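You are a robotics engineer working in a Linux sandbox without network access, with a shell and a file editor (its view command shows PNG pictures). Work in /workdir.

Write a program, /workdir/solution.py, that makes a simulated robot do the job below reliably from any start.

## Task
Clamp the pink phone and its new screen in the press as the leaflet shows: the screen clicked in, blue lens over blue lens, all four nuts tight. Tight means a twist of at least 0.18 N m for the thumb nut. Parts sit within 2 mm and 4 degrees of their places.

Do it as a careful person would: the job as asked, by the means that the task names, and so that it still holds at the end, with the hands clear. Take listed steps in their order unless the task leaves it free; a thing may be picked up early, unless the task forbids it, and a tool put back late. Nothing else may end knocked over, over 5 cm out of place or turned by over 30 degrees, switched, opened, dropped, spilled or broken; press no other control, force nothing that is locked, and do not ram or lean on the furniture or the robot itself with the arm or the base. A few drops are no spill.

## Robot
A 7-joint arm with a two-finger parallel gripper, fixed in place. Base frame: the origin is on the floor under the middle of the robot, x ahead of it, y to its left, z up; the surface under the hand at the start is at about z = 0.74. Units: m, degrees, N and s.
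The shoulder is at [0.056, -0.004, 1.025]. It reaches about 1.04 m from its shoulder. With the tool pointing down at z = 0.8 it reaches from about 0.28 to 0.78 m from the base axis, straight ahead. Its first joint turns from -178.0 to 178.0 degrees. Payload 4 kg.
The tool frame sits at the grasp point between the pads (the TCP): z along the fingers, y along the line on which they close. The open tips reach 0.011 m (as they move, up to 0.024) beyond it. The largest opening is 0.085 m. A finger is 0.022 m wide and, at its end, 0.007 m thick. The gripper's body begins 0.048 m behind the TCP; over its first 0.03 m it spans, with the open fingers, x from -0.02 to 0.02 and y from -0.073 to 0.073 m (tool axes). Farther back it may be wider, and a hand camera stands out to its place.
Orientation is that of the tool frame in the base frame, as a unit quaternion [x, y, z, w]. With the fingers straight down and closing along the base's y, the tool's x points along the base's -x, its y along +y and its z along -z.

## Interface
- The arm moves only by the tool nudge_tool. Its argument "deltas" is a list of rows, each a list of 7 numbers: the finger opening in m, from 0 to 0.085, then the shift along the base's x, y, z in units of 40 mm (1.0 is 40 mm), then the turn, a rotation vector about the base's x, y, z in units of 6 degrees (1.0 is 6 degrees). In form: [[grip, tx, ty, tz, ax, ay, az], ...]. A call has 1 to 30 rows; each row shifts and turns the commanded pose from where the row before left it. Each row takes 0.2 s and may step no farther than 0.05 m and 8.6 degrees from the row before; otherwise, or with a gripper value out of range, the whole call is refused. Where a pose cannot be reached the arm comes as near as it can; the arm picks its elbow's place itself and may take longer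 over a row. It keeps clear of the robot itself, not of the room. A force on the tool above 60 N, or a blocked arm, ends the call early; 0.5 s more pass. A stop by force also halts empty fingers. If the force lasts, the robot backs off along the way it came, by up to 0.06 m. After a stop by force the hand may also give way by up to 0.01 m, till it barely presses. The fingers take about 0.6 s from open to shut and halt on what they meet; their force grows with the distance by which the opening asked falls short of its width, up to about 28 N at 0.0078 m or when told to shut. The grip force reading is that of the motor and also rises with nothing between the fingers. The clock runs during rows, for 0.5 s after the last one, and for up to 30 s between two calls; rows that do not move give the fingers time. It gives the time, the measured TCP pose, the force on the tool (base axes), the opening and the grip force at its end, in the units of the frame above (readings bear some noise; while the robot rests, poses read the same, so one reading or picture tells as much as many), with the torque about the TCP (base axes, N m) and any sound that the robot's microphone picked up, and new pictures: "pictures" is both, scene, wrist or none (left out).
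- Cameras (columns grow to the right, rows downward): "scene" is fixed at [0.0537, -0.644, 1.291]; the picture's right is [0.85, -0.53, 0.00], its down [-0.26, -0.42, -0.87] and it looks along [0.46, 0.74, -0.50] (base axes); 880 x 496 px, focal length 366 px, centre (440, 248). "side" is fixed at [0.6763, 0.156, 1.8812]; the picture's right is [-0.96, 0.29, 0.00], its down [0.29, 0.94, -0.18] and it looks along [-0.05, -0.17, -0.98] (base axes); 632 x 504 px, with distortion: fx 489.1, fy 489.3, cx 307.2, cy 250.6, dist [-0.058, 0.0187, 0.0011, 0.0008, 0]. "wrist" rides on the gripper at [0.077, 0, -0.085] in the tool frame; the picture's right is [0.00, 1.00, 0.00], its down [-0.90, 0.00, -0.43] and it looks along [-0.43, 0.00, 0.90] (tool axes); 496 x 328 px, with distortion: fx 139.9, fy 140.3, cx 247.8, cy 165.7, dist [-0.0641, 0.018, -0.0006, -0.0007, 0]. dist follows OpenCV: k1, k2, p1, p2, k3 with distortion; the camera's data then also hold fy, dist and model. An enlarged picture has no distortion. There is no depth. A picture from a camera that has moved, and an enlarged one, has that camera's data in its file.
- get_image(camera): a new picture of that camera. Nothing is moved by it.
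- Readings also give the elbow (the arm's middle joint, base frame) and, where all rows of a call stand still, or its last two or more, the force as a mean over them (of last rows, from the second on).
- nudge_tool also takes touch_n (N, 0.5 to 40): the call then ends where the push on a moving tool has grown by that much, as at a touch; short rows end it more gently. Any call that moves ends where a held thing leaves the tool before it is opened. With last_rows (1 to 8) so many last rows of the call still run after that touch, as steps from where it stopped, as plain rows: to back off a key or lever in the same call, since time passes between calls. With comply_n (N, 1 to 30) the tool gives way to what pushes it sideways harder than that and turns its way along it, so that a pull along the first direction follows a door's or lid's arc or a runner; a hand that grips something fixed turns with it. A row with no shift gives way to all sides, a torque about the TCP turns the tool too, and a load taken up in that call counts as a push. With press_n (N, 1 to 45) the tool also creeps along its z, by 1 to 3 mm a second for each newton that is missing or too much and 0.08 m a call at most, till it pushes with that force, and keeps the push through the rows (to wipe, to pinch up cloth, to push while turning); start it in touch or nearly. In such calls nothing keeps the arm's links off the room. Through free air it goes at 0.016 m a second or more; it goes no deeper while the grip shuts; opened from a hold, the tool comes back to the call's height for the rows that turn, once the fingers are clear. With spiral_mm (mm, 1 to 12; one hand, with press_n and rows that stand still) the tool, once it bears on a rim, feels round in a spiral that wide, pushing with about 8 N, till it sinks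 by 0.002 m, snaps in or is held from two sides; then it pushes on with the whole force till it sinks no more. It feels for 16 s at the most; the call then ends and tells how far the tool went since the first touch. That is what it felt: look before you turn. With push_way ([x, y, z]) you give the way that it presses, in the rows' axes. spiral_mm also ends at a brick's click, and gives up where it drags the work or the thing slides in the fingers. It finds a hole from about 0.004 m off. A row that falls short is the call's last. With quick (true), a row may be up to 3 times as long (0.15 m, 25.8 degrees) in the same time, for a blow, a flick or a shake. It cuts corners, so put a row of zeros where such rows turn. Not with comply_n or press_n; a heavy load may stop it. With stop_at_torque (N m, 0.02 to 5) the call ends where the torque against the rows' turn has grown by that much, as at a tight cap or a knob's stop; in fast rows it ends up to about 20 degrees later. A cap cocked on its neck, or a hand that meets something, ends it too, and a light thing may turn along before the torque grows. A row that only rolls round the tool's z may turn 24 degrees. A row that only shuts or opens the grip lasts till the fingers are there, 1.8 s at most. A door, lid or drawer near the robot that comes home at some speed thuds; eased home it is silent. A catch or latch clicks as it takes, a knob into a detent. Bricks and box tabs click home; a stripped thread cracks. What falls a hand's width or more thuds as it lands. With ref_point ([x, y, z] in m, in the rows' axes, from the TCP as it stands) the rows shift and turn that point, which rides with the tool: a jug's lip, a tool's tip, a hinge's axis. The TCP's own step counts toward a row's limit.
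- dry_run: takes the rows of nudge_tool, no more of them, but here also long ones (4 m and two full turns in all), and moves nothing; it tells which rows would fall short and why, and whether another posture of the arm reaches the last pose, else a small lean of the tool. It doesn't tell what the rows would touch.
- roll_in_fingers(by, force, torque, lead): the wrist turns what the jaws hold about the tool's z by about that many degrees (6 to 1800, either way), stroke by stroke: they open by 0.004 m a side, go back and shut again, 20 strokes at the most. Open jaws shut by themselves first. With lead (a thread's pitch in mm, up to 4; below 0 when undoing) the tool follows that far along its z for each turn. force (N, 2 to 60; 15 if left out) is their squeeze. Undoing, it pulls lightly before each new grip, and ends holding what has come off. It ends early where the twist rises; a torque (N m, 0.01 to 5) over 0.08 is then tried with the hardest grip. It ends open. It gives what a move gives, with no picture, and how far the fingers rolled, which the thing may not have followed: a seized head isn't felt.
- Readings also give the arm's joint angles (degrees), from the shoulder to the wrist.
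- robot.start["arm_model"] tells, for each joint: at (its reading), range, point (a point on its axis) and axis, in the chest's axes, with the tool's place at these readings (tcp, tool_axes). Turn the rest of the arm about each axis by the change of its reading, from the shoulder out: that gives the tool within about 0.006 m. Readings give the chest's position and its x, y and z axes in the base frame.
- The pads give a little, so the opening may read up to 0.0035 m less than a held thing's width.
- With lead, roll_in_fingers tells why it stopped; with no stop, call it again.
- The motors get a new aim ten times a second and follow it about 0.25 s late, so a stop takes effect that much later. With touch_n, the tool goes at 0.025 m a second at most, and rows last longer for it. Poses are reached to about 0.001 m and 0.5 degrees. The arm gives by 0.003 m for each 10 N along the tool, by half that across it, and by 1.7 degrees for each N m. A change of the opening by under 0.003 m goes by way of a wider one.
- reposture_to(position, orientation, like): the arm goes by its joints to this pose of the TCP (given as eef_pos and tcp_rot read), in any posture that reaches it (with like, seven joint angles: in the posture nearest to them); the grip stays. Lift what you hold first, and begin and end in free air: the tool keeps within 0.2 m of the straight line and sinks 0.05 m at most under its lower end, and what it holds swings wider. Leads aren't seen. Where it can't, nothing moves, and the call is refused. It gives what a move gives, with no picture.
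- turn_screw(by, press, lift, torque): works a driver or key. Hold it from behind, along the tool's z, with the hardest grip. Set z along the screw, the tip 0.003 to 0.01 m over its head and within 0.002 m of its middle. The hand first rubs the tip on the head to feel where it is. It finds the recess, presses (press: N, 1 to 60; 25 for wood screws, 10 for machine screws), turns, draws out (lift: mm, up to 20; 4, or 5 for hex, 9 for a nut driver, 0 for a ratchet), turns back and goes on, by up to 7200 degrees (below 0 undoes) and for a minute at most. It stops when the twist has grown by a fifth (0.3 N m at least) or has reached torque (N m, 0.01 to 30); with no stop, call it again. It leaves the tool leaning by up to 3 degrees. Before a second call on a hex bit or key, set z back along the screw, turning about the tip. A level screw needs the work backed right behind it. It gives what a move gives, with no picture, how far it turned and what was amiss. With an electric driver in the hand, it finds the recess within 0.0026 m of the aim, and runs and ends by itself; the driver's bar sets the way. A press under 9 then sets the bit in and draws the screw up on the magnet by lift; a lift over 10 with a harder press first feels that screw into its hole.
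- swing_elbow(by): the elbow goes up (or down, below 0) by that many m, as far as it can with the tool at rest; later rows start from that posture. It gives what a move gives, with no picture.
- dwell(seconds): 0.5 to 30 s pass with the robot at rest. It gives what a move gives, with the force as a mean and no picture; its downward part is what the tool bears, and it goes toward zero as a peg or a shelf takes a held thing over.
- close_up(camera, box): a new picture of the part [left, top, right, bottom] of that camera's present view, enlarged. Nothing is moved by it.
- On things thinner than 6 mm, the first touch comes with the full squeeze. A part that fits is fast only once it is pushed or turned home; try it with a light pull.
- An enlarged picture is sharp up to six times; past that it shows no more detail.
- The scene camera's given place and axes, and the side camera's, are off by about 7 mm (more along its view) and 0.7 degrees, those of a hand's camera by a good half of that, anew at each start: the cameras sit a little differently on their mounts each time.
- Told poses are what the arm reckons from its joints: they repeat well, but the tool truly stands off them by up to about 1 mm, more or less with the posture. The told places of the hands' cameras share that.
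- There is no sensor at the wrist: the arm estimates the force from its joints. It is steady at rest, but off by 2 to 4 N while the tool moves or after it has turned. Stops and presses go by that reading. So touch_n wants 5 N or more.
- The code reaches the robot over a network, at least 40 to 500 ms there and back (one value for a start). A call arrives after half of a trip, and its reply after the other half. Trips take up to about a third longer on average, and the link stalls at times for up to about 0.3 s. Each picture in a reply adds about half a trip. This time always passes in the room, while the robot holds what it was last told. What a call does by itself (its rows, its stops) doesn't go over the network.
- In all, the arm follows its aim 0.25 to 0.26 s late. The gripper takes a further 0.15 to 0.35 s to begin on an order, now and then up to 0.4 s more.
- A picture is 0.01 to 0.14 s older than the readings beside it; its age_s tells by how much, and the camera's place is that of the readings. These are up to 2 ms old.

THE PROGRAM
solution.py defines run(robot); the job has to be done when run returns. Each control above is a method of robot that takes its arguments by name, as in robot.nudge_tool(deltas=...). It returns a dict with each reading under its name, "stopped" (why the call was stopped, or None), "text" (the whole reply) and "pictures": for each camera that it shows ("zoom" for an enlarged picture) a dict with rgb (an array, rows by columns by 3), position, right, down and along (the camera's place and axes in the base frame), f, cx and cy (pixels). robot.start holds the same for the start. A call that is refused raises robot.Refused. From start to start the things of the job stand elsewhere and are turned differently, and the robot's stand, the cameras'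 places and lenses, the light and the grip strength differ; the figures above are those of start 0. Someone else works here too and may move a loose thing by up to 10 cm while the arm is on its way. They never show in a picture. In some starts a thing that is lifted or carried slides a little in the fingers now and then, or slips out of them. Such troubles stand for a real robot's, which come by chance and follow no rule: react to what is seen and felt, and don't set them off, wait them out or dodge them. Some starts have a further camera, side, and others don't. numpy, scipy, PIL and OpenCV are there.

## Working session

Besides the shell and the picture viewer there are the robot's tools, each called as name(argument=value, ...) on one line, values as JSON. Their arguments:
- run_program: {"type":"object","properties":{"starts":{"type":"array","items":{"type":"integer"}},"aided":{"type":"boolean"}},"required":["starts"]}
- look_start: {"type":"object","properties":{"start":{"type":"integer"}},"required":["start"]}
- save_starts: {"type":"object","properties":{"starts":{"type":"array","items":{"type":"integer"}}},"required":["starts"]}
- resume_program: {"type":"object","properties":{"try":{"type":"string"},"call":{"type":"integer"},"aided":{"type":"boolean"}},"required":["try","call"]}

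Start 0 reads:
time_s: 0.0
eef_pos: [0.4629, 0.0256, 1.0995]
tcp_rot: [0.0, 1.0, 0.0, 0.0]
contact_force: [0.0, 0.0, 0.0]
torque: [0.0, 0.0, 0.0]
grip_width: 0.0853
gripper_force: 0.1
joint angles: [-44.0, 33.3, -84.5, 80.9, 33.2, 94.6, 143.6]
elbow: [0.2142, -0.165, 1.3799]
chest position: [-0.0, -0.0, 1.0248]
chest axes: [[1.0, 0.0, 0.0], [0.0, 1.0, 0.0], [0.0, 0.0, 1.0]]
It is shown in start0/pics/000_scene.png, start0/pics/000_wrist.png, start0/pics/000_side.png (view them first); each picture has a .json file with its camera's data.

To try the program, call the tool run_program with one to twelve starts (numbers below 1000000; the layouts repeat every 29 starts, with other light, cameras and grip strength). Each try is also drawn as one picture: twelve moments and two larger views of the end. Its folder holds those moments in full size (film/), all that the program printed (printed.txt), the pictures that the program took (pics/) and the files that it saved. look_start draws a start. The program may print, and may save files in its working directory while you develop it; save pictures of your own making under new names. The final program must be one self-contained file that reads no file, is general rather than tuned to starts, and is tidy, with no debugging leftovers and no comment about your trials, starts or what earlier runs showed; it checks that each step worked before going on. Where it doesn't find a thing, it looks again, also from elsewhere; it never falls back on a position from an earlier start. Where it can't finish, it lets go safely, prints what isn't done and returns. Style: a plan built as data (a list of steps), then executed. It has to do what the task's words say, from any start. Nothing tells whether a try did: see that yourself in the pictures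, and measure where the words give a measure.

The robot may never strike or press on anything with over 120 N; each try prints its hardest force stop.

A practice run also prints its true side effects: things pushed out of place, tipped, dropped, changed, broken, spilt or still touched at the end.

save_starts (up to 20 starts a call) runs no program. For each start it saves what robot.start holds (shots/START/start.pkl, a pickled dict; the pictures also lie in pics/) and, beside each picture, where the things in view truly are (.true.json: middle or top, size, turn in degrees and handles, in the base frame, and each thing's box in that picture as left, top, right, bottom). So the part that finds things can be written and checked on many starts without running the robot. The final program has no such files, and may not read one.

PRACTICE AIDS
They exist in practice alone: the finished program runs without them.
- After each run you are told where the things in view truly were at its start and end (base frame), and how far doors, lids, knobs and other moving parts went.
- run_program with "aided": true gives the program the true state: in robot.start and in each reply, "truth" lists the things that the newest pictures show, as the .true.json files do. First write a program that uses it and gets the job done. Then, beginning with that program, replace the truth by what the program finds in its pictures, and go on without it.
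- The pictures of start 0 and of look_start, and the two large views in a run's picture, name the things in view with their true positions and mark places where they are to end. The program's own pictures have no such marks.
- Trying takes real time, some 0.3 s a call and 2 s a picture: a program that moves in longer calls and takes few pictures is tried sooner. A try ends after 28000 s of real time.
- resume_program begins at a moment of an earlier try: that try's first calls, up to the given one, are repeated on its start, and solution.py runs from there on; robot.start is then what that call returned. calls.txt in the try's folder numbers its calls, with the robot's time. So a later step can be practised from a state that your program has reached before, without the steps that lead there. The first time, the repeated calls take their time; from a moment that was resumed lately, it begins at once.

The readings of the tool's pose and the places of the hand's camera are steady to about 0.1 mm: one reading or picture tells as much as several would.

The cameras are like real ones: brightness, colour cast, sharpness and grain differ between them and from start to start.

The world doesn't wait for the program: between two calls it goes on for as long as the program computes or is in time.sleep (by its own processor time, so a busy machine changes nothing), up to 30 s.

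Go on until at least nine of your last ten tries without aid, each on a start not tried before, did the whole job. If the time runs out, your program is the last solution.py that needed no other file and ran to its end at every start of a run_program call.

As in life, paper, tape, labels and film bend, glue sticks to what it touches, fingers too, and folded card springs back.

```bash
cd /workdir; ls -laR . | head -50; cat start0/pics/*.json; nproc; free -g
```

```text
.:
total 16
drwxr-xr-x  4 agent agent 4096 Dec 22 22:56 .
drwxr-xr-x 22 root  root  4096 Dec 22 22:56 ..
drwxr-xr-x  2 agent agent 4096 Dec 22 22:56 pics
drwxr-xr-x  3 agent agent 4096 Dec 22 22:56 start0

./pics:
total 8
drwxr-xr-x 2 agent agent 4096 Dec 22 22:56 .
drwxr-xr-x 4 agent agent 4096 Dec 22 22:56 ..

./start0:
total 12
drwxr-xr-x 3 agent agent 4096 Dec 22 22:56 .
drwxr-xr-x 4 agent agent 4096 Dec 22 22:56 ..
drwxr-xr-x 2 agent agent 4096 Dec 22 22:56 pics

./start0/pics:
total 1204
drwxr-xr-x 2 agent agent   4096 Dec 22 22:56 .
drwxr-xr-x 3 agent agent   4096 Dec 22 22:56 ..
-rw-r--r-- 1 agent agent    194 Jan  1  1970 000_scene.json
-rw-r--r-- 1 agent agent 535190 Jan  1  1970 000_scene.png
-rw-r--r-- 1 agent agent    272 Jan  1  1970 000_side.json
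-rw-r--r-- 1 agent agent 450362 Jan  1  1970 000_side.png
-rw-r--r-- 1 agent agent    272 Jan  1  1970 000_wrist.json
-rw-r--r-- 1 agent agent 224909 Jan  1  1970 000_wrist.png
{"position": [0.0537, -0.644, 1.291], "right": [0.8505, -0.526, 0.0], "down": [-0.261, -0.422, -0.8682], "along": [0.4567, 0.7384, -0.4961], "f": 366.5, "cx": 440.0, "cy": 248.0, "age_s": 0.127}{"position": [0.6763, 0.156, 1.8812], "right": [-0.9571, 0.2899, 0.0], "down": [0.2852, 0.9415, -0.1798], "along": [-0.0521, -0.172, -0.9837], "f": 489.1, "cx": 307.2, "cy": 250.6, "fy": 489.3, "dist": [-0.058, 0.0187, 0.0011, 0.0008, 0], "model": "radial", "age_s": 0.08}{"position": [0.3865, 0.0256, 1.184], "right": [-0.0005, 1.0, 0.0022], "down": [0.903, -0.0005, 0.4296], "along": [0.4296, 0.0022, -0.903], "f": 139.9, "cx": 247.8, "cy": 165.7, "fy": 140.3, "dist": [-0.0641, 0.018, -0.0006, -0.0007, 0], "model": "radial", "age_s": 0.055}2
               total        used        free      shared  buff/cache   available
Mem:               3           0           3           0           0           3
Swap:              0           0           0
```

View /workdir/start0/pics/000_scene.png

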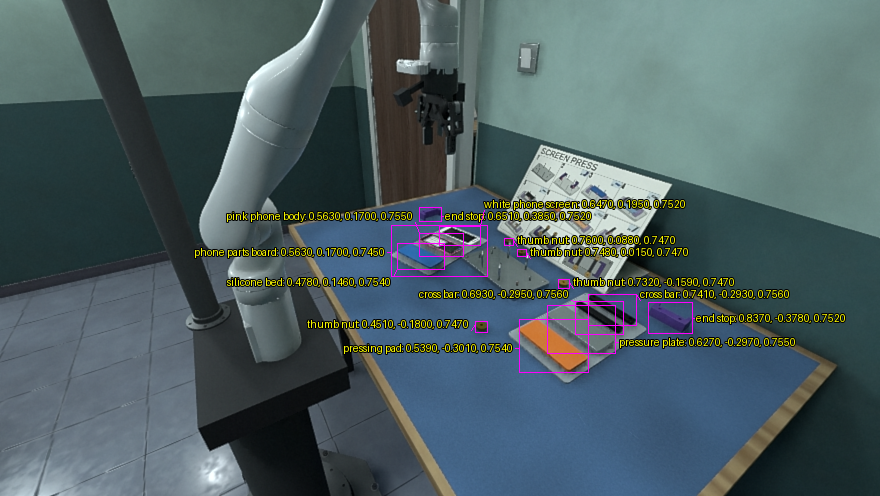

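View /workdir/start0/pics/000_wrist.png

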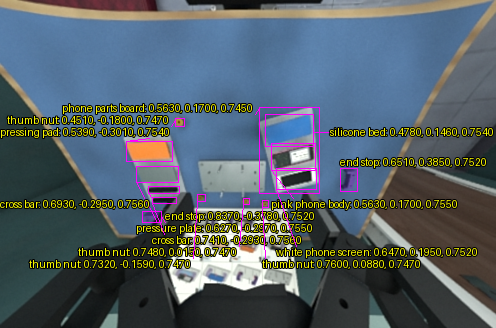

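View /workdir/start0/pics/000_side.png

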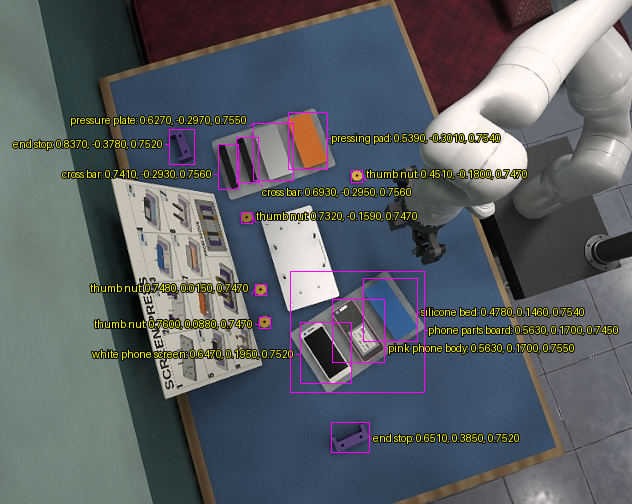

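save_starts(starts=[0,1,2,3,4,5,6,7,8,9,10,11,12,13,14])

```text
shots/0: start.pkl, pics/000_scene.true.json, pics/000_wrist.true.json, pics/000_side.true.json
shots/1: start.pkl, pics/000_scene.true.json, pics/000_wrist.true.json, pics/000_side.true.json
shots/2: start.pkl, pics/000_scene.true.json, pics/000_wrist.true.json, pics/000_side.true.json
shots/3: start.pkl, pics/000_scene.true.json, pics/000_wrist.true.json, pics/000_side.true.json
shots/4: start.pkl, pics/000_scene.true.json, pics/000_wrist.true.json, pics/000_side.true.json
shots/5: start.pkl, pics/000_scene.true.json, pics/000_wrist.true.json, pics/000_side.true.json
shots/6: start.pkl, pics/000_scene.true.json, pics/000_wrist.true.json, pics/000_side.true.json
shots/7: start.pkl, pics/000_scene.true.json, pics/000_wrist.true.json, pics/000_side.true.json
shots/8: start.pkl, pics/000_scene.true.json, pics/000_wrist.true.json, pics/000_side.true.json
shots/9: start.pkl, pics/000_scene.true.json, pics/000_wrist.true.json, pics/000_side.true.json
shots/10: start.pkl, pics/000_scene.true.json, pics/000_wrist.true.json, pics/000_side.true.json
shots/11: start.pkl, pics/000_scene.true.json, pics/000_wrist.true.json, pics/000_side.true.json
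shots/12: start.pkl, pics/000_scene.true.json, pics/000_wrist.true.json, pics/000_side.true.json
shots/13: start.pkl, pics/000_scene.true.json, pics/000_wrist.true.json, pics/000_side.true.json
shots/14: start.pkl, pics/000_scene.true.json, pics/000_wrist.true.json, pics/000_side.true.json
```

```bash
cd /workdir; cat > solution.py <<'E'
def run(robot):
    s = robot.start
    for k,v in s.items():
        if k!='pictures': print(k, v)
    print([m for m in dir(robot) if not m.startswith('__')])
    r = robot.close_up(camera='scene', box=[490,135,690,300])
    print(r['text'])
    r = robot.close_up(camera='scene', box=[520,140,610,215])
    r = robot.close_up(camera='scene', box=[590,155,680,230])
    r = robot.close_up(camera='scene', box=[495,190,595,270])
    r = robot.close_up(camera='scene', box=[560,210,660,300])
    r = robot.close_up(camera='side', box=[100,170,280,410])
    r = robot.close_up(camera='side', box=[240,190,360,320])
    r = robot.close_up(camera='side', box=[280,260,430,400])
    r = robot.close_up(camera='side', box=[160,90,350,210])
    print({k:v for k,v in r['pictures']['zoom'].items() if k!='rgb'}, r['pictures']['zoom']['rgb'].shape)
E
```

```text
(no output)
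```

run_program(starts=[0], aided=true)

```text
start 0: the program ran to its end; ended at 2 s after 9 calls; force stops 0; side effects: none; picture: runs/002_start0/film.png
truly, at the start (base frame, m): end stop middle [0.837, -0.378, 0.752], turned -176.0 degrees; end stop middle [0.651, 0.385, 0.752], turned 97.0 degrees; silicone bed middle [0.478, 0.146, 0.754], turned -74.0 degrees; pink phone body middle [0.563, 0.17, 0.755], turned -74.0 degrees; pressing pad middle [0.539, -0.301, 0.754], turned -88.0 degrees; pressure plate middle [0.627, -0.297, 0.755], turned -88.0 degrees; cross bar middle [0.693, -0.295, 0.756], turned -88.0 degrees; cross bar middle [0.741, -0.293, 0.756], turned -88.0 degrees; white phone screen middle [0.647, 0.195, 0.752], turned -74.0 degrees; thumb nut middle [0.748, 0.015, 0.747], turned 57.0 degrees; thumb nut middle [0.451, -0.18, 0.747], turned -130.0 degrees; thumb nut middle [0.76, 0.088, 0.747], turned 87.0 degrees; thumb nut middle [0.732, -0.159, 0.747], turned -105.0 degrees; phone parts board middle [0.563, 0.17, 0.745], turned -74.0 degrees
truly, at the end (base frame, m): end stop middle [0.837, -0.378, 0.752], turned -176.0 degrees; end stop middle [0.651, 0.385, 0.752], turned 97.0 degrees; silicone bed middle [0.478, 0.146, 0.754], turned -74.0 degrees; pink phone body middle [0.563, 0.17, 0.755], turned -74.0 degrees; pressing pad middle [0.539, -0.301, 0.754], turned -88.0 degrees; pressure plate middle [0.627, -0.297, 0.755], turned -88.0 degrees; cross bar middle [0.693, -0.295, 0.756], turned -88.0 degrees; cross bar middle [0.741, -0.293, 0.756], turned -88.0 degrees; white phone screen middle [0.647, 0.195, 0.752], turned -74.0 degrees; thumb nut middle [0.748, 0.015, 0.747], turned 57.0 degrees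; thumb nut middle [0.451, -0.18, 0.747], turned -130.0 degrees; thumb nut middle [0.76, 0.088, 0.747], turned 87.0 degrees; thumb nut middle [0.732, -0.159, 0.747], turned -105.0 degrees; phone parts board middle [0.563, 0.17, 0.745], turned -74.0 degrees
'pressing pad', 'centre': [0.539, -0.301, 0.754], 'size': [0.136, 0.059, 0.007], 'yaw': -88.0, 'tilt': 0, 'foot_top_z': [0.751, 0.758]}, {'name': 'pressure plate', 'centre': [0.627, -0.297, 0.755], 'size': [0.136, 0.059, 0.008], 'yaw': -88.0, 'tilt': 0, 'foot_top_z': [0.751, 0.759]}, {'name': 'cross bar', 'centre': [0.693, -0.295, 0.756], 'size': [0.114, 0.018, 0.01], 'yaw': -88.0, 'tilt': 0, 'foot_top_z': [0.751, 0.761]}, {'name': 'cross bar', 'centre': [0.741, -0.293, 0.756], 'size': [0.114, 0.018, 0.01], 'yaw': -88.0, 'tilt': 0, 'foot_top_z': [0.751, 0.761]}, {'name': 'white phone screen', 'centre': [0.647, 0.195, 0.752], 'size': [0.133, 0.056, 0.003], 'yaw': -74.0, 'tilt': 0, 'foot_top_z': [0.751, 0.754]}, {'name': 'thumb nut', 'centre': [0.748, 0.015, 0.747], 'size': [0.026, 0.026, 0.014], 'yaw': 57.0, 'tilt': 0, 'foot_top_z': [0.74, 0.754]}, {'name': 'thumb nut', 'centre': [0.451, -0.18, 0.747], 'size': [0.026, 0.026, 0.014], 'yaw': -130.0, 'tilt': 0, 'foot_top_z': [0.74, 0.754]}, {'name': 'thumb nut', 'centre': [0.76, 0.088, 0.747], 'size': [0.026, 0.026, 0.014], 'yaw': 87.0, 'tilt': 0, 'foot_top_z': [0.74, 0.754]}, {'name': 'thumb nut', 'centre': [0.732, -0.159, 0.747], 'size': [0.026, 0.026, 0.014], 'yaw': -105.0, 'tilt': 0, 'foot_top_z': [0.74, 0.754]}, {'name': 'phone parts board', 'centre': [0.563, 0.17, 0.745], 'size': [0.16, 0.27, 0.011], 'yaw': -74.0, 'tilt': 0, 'foot_top_z': [0.74, 0.751]}]
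arm_model {'at': [-44.04, 33.26, -84.52, 80.9, 33.2, 94.61, 143.59], 'range': [[-175.0, 175.0], [-126.0, 126.0], [-175.0, 175.0], [2.0, 145.0], [-175.0, 175.0], [-117.0, 117.0], [-175.0, 175.0]], 'point': [[0.06, 0.0, -0.1284], [0.0563, -0.0039, 0.0], [0.1348, -0.0887, 0.1759], [0.2143, -0.1648, 0.3553], [0.3782, -0.0374, 0.3756], [0.4631, 0.0254, 0.3841], [0.463, 0.0256, 0.2166]], 'axis': [[0.0, 0.0, 1.0], [0.6952, 0.7188, 0.0], [-0.3943, 0.3813, -0.8362], [-0.5319, 0.6473, 0.546], [-0.8023, -0.5914, -0.0805], [-0.5933, 0.805, 0.0002], [0.0, -0.0003, 1.0]], 'slides': [False, False, False, False, False, False, False], 'tcp': [0.463, 0.0256, 0.0746], 'tool_axes': [[-1.0, 0.0003, 0.0], [0.0003, 1.0, 0.0003], [0.0, 0.0003, -1.0]]}
['Refused', '_answer', '_n', 'start']
3.01 times; it has an f, cx and cy of its own
{'position': array([0.6763, 0.156 , 1.8812]), 'right': array([-0.9571,  0.2899,  0.    ]), 'down': array([ 0.2852,  0.9415, -0.1798]), 'along': array([-0.0521, -0.172 , -0.9837]), 'f': 1608.4, 'cx': 490.2, 'cy': 586.3, 'age_s': 0.07} (504, 632, 3)
```

```bash
cd /workdir; ls -R runs | head -60; cat runs/002_start0/printed.txt | cut -c1-3000; cat shots/0/pics/000_side.true.json
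```

```text
runs:
002_start0

runs/002_start0:
calls.txt
film
film.png
pics
printed.txt
solution.py

runs/002_start0/film:
00_0s.png
01_0s.png
02_0s.png
03_0s.png
04_0s.png
05_0s.png
06_2s.png
07_2s.png
08_2s.png
09_2s.png
10_2s.png
11_2s.png

runs/002_start0/pics:
000_scene.json
000_scene.png
000_side.json
000_side.png
000_wrist.json
000_wrist.png
001_zoom.json
001_zoom.png
002_zoom.json
002_zoom.png
003_zoom.json
003_zoom.png
004_zoom.json
004_zoom.png
005_zoom.json
005_zoom.png
006_zoom.json
006_zoom.png
007_zoom.json
007_zoom.png
008_zoom.json
008_zoom.png
009_zoom.json
009_zoom.png
stopped None
text time_s: 0.0
eef_pos: [0.4629, 0.0256, 1.0995]
tcp_rot: [0.0, 1.0, 0.0, 0.0]
contact_force: [0.0, 0.0, 0.0]
torque: [0.0, 0.0, 0.0]
grip_width: 0.0853
gripper_force: 0.1
joint angles: [-44.0, 33.3, -84.5, 80.9, 33.2, 94.6, 143.6]
elbow: [0.2142, -0.165, 1.3799]
chest position: [-0.0, -0.0, 1.0248]
chest axes: [[1.0, 0.0, 0.0], [0.0, 1.0, 0.0], [0.0, 0.0, 1.0]]
time_s 0.0
eef_pos [0.4629, 0.0256, 1.0995]
tcp_rot [0.0, 1.0, 0.0, 0.0]
contact_force [0.0, 0.0, 0.0]
torque [0.0, 0.0, 0.0]
grip_width 0.0853
gripper_force 0.1
joint angles [-44.0, 33.3, -84.5, 80.9, 33.2, 94.6, 143.6]
elbow [0.2142, -0.165, 1.3799]
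chest position [-0.0, -0.0, 1.0248]
chest axes [[1.0, 0.0, 0.0], [0.0, 1.0, 0.0], [0.0, 0.0, 1.0]]
truth [{'name': 'end stop', 'centre': [0.837, -0.378, 0.752], 'size': [0.034, 0.076, 0.024], 'yaw': -176.0, 'tilt': 0, 'foot_top_z': [0.74, 0.764]}, {'name': 'end stop', 'centre': [0.651, 0.385, 0.752], 'size': [0.034, 0.076, 0.024], 'yaw': 97.0, 'tilt': 0, 'foot_top_z': [0.74, 0.764]}, {'name': 'silicone bed', 'centre': [0.478, 0.146, 0.754], 'size': [0.136, 0.059, 0.006], 'yaw': -74.0, 'tilt': 0, 'foot_top_z': [0.751, 0.757]}, {'name': 'pink phone body', 'centre': [0.563, 0.17, 0.755], 'size': [0.136, 0.059, 0.008], 'yaw': -74.0, 'tilt': 0, 'foot_top_z': [0.751, 0.759]}, {'name': 'pressing pad', 'centre': [0.539, -0.301, 0.754], 'size': [0.136, 0.059, 0.007], 'yaw': -88.0, 'tilt': 0, 'foot_top_z': [0.751, 0.758]}, {'name': 'pressure plate', 'centre': [0.627, -0.297, 0.755], 'size': [0.136, 0.059, 0.008], 'yaw': -88.0, 'tilt': 0, 'foot_top_z': [0.751, 0.759]}, {'name': 'cross bar', 'centre': [0.693, -0.295, 0.756], 'size': [0.114, 0.018, 0.01], 'yaw': -88.0, 'tilt': 0, 'foot_top_z': [0.751, 0.761]}, {'name': 'cross bar', 'centre': [0.741, -0.293, 0.756], 'size': [0.114, 0.018, 0.01], 'yaw': -88.0, 'tilt': 0, 'foot_top_z': [0.751, 0.761]}, {'name': 'white phone screen', 'centre': [0.647, 0.195, 0.752], 'size': [0.133, 0.056, 0.003], 'yaw': -74.0, 'tilt': 0, 'foot_top_z': [0.751, 0.754]}, {'name': 'thumb nut', 'centre': [0.748, 0.015, 0.747], 'size': [0.026, 0.026, 0.014], 'yaw': 57.0, 'tilt': 0, 'foot_top_z': [0.74, 0.754]}, {'name': 'thumb nut', 'centre': [0.451, -0.18, 0.747], 'size': [0.026, 0.026, 0.014], 'yaw': -130.0, 'tilt': 0, 'foot_top_z': [0.74, 0.754]}, {'name': 'thumb nut', 'centre': [0.76, 0.088, 0.747], 'size': [0.026, 0.026, 0.014], 'yaw': 87.0, 'tilt': 0, 'foot_top_z':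 [0.74, 0.754]}, {'name': 'thumb nut', 'centre': [0.732, -0.159, 0.747], 'size': [0.026, 0.026, 0.014], 'yaw': -105.0, 'tilt': 0, 'foot_top_z': [0.74, 0.754]}, {'name': 'phone parts board', 'centre': [0.563, 0.17, 0.745], 'size': [0.16, 0.27, 0.011], 'yaw': -74.0, 'tilt': 0, 'foot_top_z': [0.74, 0.751]}]
arm_model {'at': [-44.04, 33.26, -84.52, 80.9, 33.2, 94.61, 143.59], 'range': [[-175.0, 175.0], [-126.0, 126.0], [-175.0, 175.0], [2.0, 145.0], [-175.0, 175.0], [-117.0, 117.0], [-175.0, 175.0]], 'point': [[0.06, 0.0, -0.1284], [0.0563, -0.0039, 0.0], [0.1348, -0.0887, 0.1759], [0.2143, -0.1648, 0.3553], [0.3782, -0.0374, 0.3756], [0.4631, 0.0254, 0.3841], [0.463, 0.0256, 0.2166]], 'axis': [[0.0, 0.0, 1.0], [0.6952, 0.7188, 0.0], [-0.3943, 0.3813, -0.8362], [-0.5319, 0.6473, 0.546], [-0.8023, -0.5914, -0.0805], [-0.5933, 0.805, 0.0002], [0.0, -0.0003, 1.0]], 'slides': [False, False, False, False, False, False, False], 'tcp': [0.463, 0.0256, 0.0746], 'tool_axes': [[-1.0, 0.0003, 0.0], [0.0003, 1.0, 0.0003], [0.0, 0.0003, -1.0]]}
['Refused', '_answer', '_n', 'start']
3.01 times; it has an f, cx and cy of its own
{'position': array([0.6763, 0.156 , 1.8812]), 'right': array([-0.9571,  0.2899,  0.    ]), 'down': array([ 0.2852,  0.9415, -0.1798]), 'along': array([-0.0521, -0.172 , -0.9837]), 'f': 1608.4, 'cx': 490.2, 'cy': 586.3, 'age_s': 0.07} (504, 632, 3)
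{"time_s": 0.0, "things": [{"name": "end stop", "centre": [0.837, -0.378, 0.752], "size": [0.034, 0.076, 0.024], "yaw": -176.0, "tilt": 0, "foot_top_z": [0.74, 0.764], "box": [169, 129, 194, 164]}, {"name": "end stop", "centre": [0.651, 0.385, 0.752], "size": [0.034, 0.076, 0.024], "yaw": 97.0, "tilt": 0, "foot_top_z": [0.74, 0.764], "box": [331, 422, 369, 452]}, {"name": "silicone bed", "centre": [0.478, 0.146, 0.754], "size": [0.136, 0.059, 0.006], "yaw": -74.0, "tilt": 0, "foot_top_z": [0.751, 0.757], "box": [363, 278, 417, 341]}, {"name": "pink phone body", "centre": [0.563, 0.17, 0.755], "size": [0.136, 0.059, 0.008], "yaw": -74.0, "tilt": 0, "foot_top_z": [0.751, 0.759], "box": [332, 299, 384, 362]}, {"name": "pressing pad", "centre": [0.539, -0.301, 0.754], "size": [0.136, 0.059, 0.007], "yaw": -88.0, "tilt": 0, "foot_top_z": [0.751, 0.758], "box": [288, 112, 327, 169]}, {"name": "pressure plate", "centre": [0.627, -0.297, 0.755], "size": [0.136, 0.059, 0.008], "yaw": -88.0, "tilt": 0, "foot_top_z": [0.751, 0.759], "box": [253, 123, 293, 180]}, {"name": "cross bar", "centre": [0.693, -0.295, 0.756], "size": [0.114, 0.018, 0.01], "yaw": -88.0, "tilt": 0, "foot_top_z": [0.751, 0.761], "box": [236, 137, 258, 182]}, {"name": "cross bar", "centre": [0.741, -0.293, 0.756], "size": [0.114, 0.018, 0.01], "yaw": -88.0, "tilt": 0, "foot_top_z": [0.751, 0.761], "box": [218, 144, 238, 189]}, {"name": "white phone screen", "centre": [0.647, 0.195, 0.752], "size": [0.133, 0.056, 0.003], "yaw": -74.0, "tilt": 0, "foot_top_z": [0.751, 0.754], "box": [300, 322, 351, 383]}, {"name": "thumb nut", "centre": [0.748, 0.015, 0.747], "size": [0.026, 0.026, 0.014], "yaw": 57.0, "tilt": 0, "foot_top_z": [0.74, 0.754], "box": [255, 284, 266, 295]}, {"name": "thumb nut", "centre": [0.451, -0.18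, 0.747], "size": [0.026, 0.026, 0.014], "yaw": -130.0, "tilt": 0, "foot_top_z": [0.74, 0.754], "box": [351, 170, 362, 182]}, {"name": "thumb nut", "centre": [0.76, 0.088, 0.747], "size": [0.026, 0.026, 0.014], "yaw": 87.0, "tilt": 0, "foot_top_z": [0.74, 0.754], "box": [259, 317, 270, 328]}, {"name": "thumb nut", "centre": [0.732, -0.159, 0.747], "size": [0.026, 0.026, 0.014], "yaw": -105.0, "tilt": 0, "foot_top_z": [0.74, 0.754], "box": [241, 212, 252, 223]}, {"name": "phone parts board", "centre": [0.563, 0.17, 0.745], "size": [0.16, 0.27, 0.011], "yaw": -74.0, "tilt": 0, "foot_top_z": [0.74, 0.751], "box": [290, 271, 424, 392]}]}
```

View /workdir/runs/002_start0/pics/001_zoom.png

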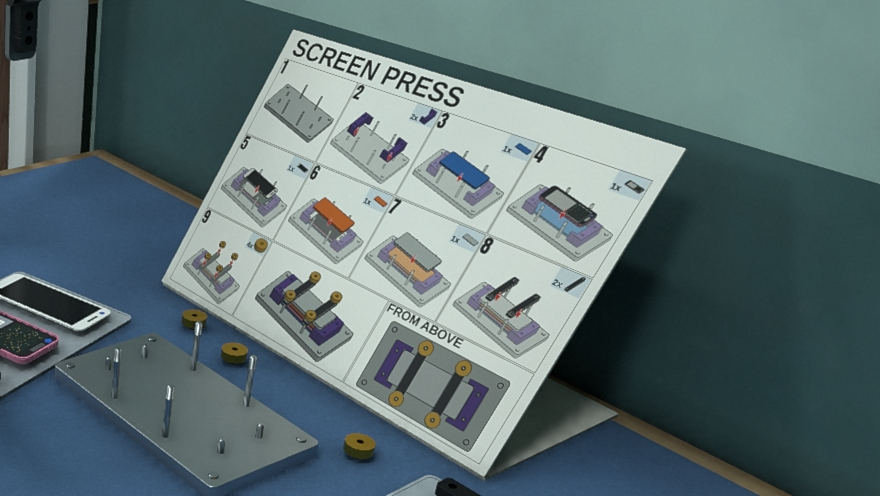

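View /workdir/runs/002_start0/pics/007_zoom.png

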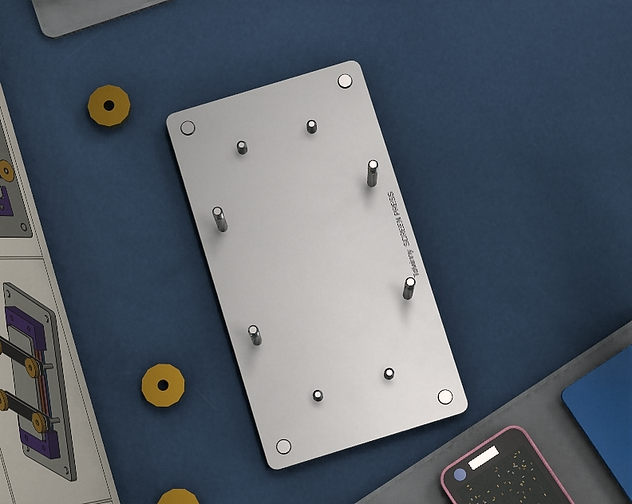

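View /workdir/runs/002_start0/pics/008_zoom.png

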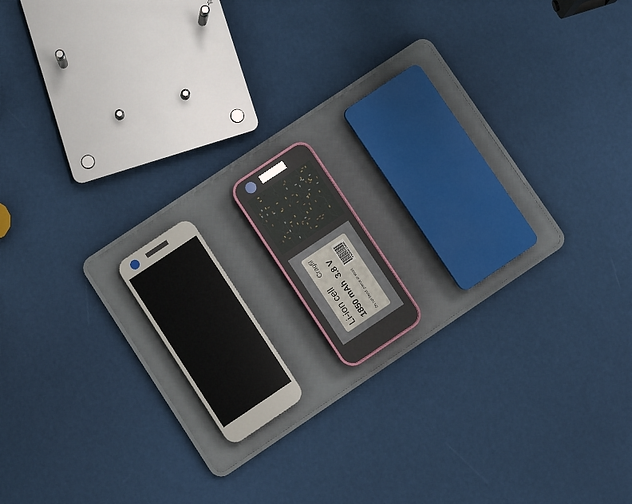

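View /workdir/runs/002_start0/pics/009_zoom.png

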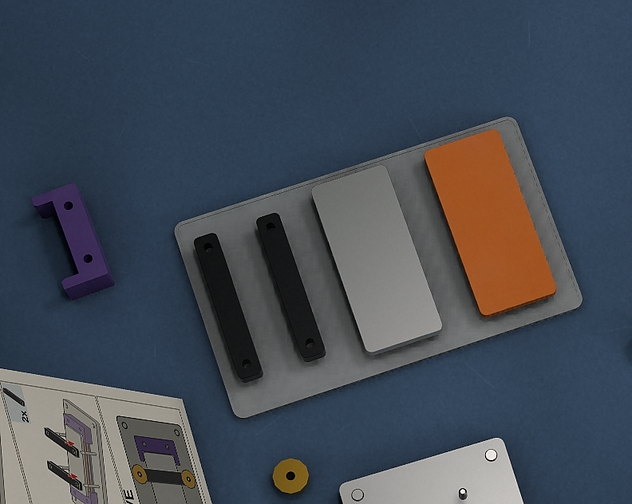

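View /workdir/runs/002_start0/pics/002_zoom.png

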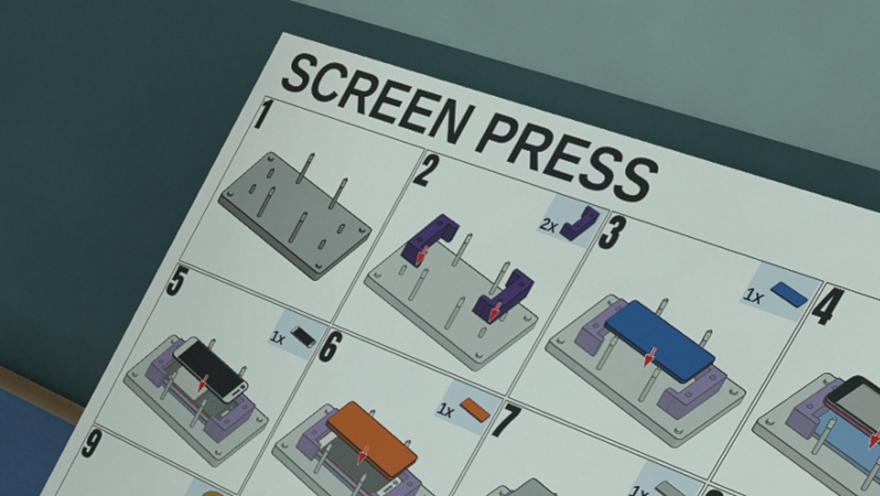

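View /workdir/runs/002_start0/pics/003_zoom.png

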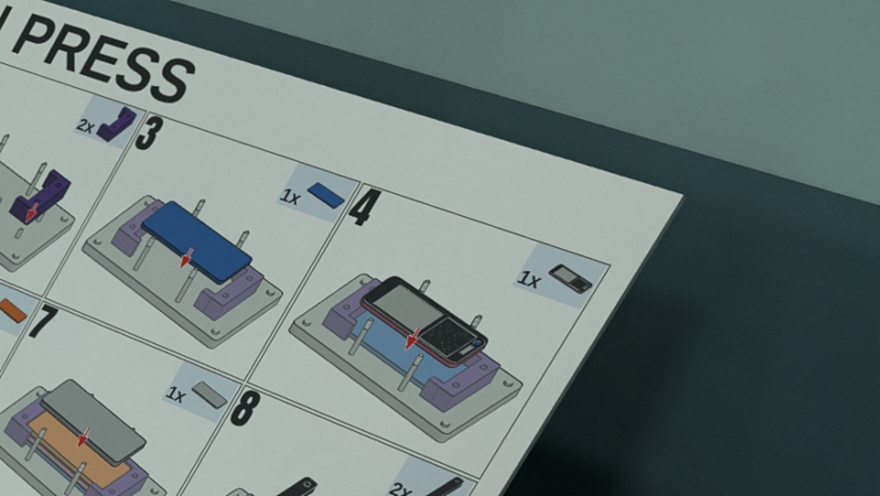

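View /workdir/runs/002_start0/pics/005_zoom.png

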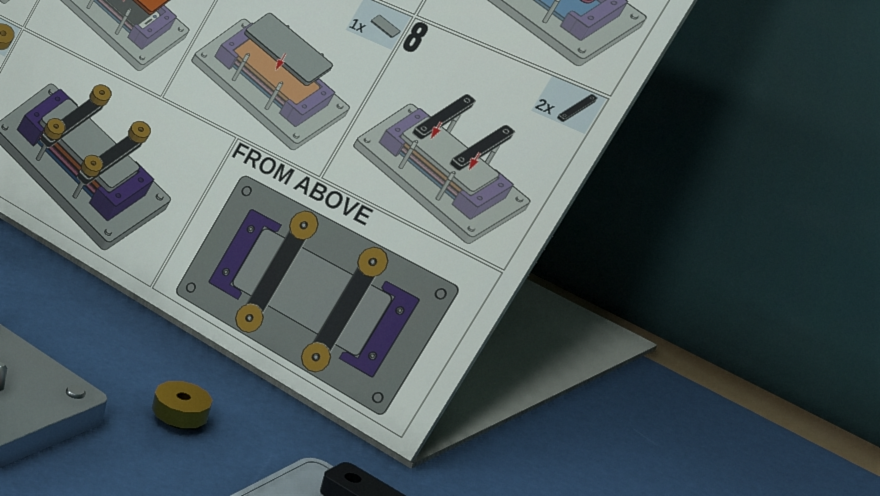

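View /workdir/runs/002_start0/film.png

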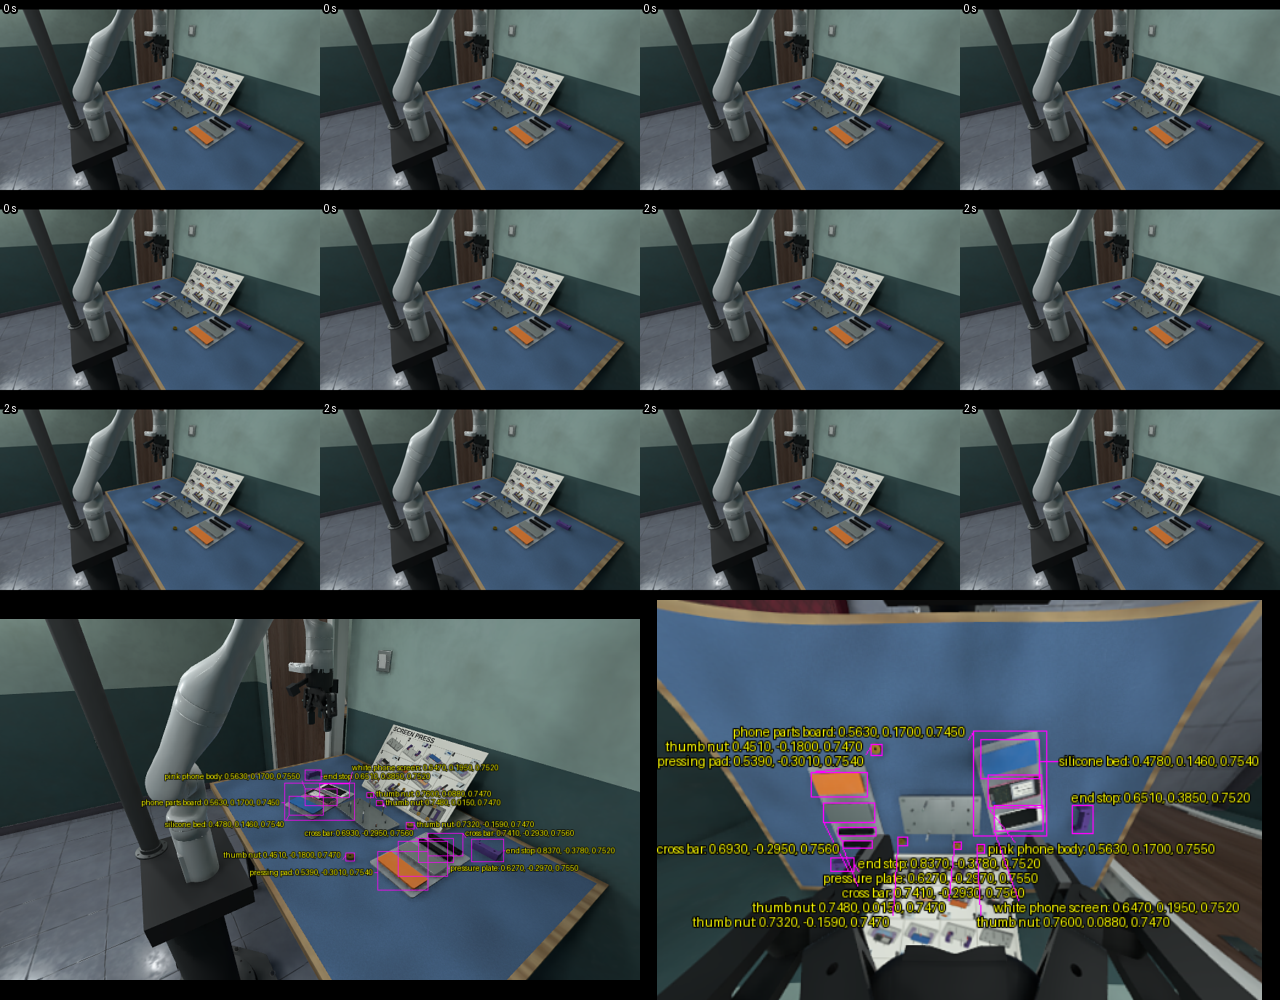

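```bash
cd /workdir; python3 -c "
from PIL import Image
import glob
for cam in ['scene','side','wrist']:
    ims=[Image.open(f'shots/{i}/pics/000_{cam}.png') for i in range(15)]
    print([im.size for im in ims])
    W,H=(600,340) if cam=='scene' else (480,380) if cam=='side' else (496,328)
    nc=3 if cam=='scene' else 4
    M=Image.new('RGB',(W*nc,H*((14//nc)+1)))
    for i,im in enumerate(ims): M.paste(im.resize((W,H)),((i%nc)*W,(i//nc)*H))
    M.save(f'pics/m_{cam}.png')
"; python3 -c "import cv2,scipy,numpy,sys;print(cv2.__version__,scipy.__version__,numpy.__version__,sys.version)"; pip list 2>/dev/null
```

```text
[(880, 496), (880, 496), (880, 496), (880, 496), (880, 496), (880, 496), (880, 496), (880, 496), (880, 496), (880, 496), (880, 496), (880, 496), (880, 496), (880, 496), (880, 496)]
[(632, 504), (632, 504), (632, 504), (632, 504), (632, 504), (632, 504), (632, 504), (632, 504), (632, 504), (632, 504), (632, 504), (632, 504), (632, 504), (632, 504), (632, 504)]
[(496, 328), (496, 328), (496, 328), (496, 328), (496, 328), (496, 328), (496, 328), (496, 328), (496, 328), (496, 328), (496, 328), (496, 328), (496, 328), (496, 328), (496, 328)]
4.12.0 1.16.1 2.3.5 3.13.15 (main, Aug  5 2026, 12:25:43) [GCC 15.3.0]
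```

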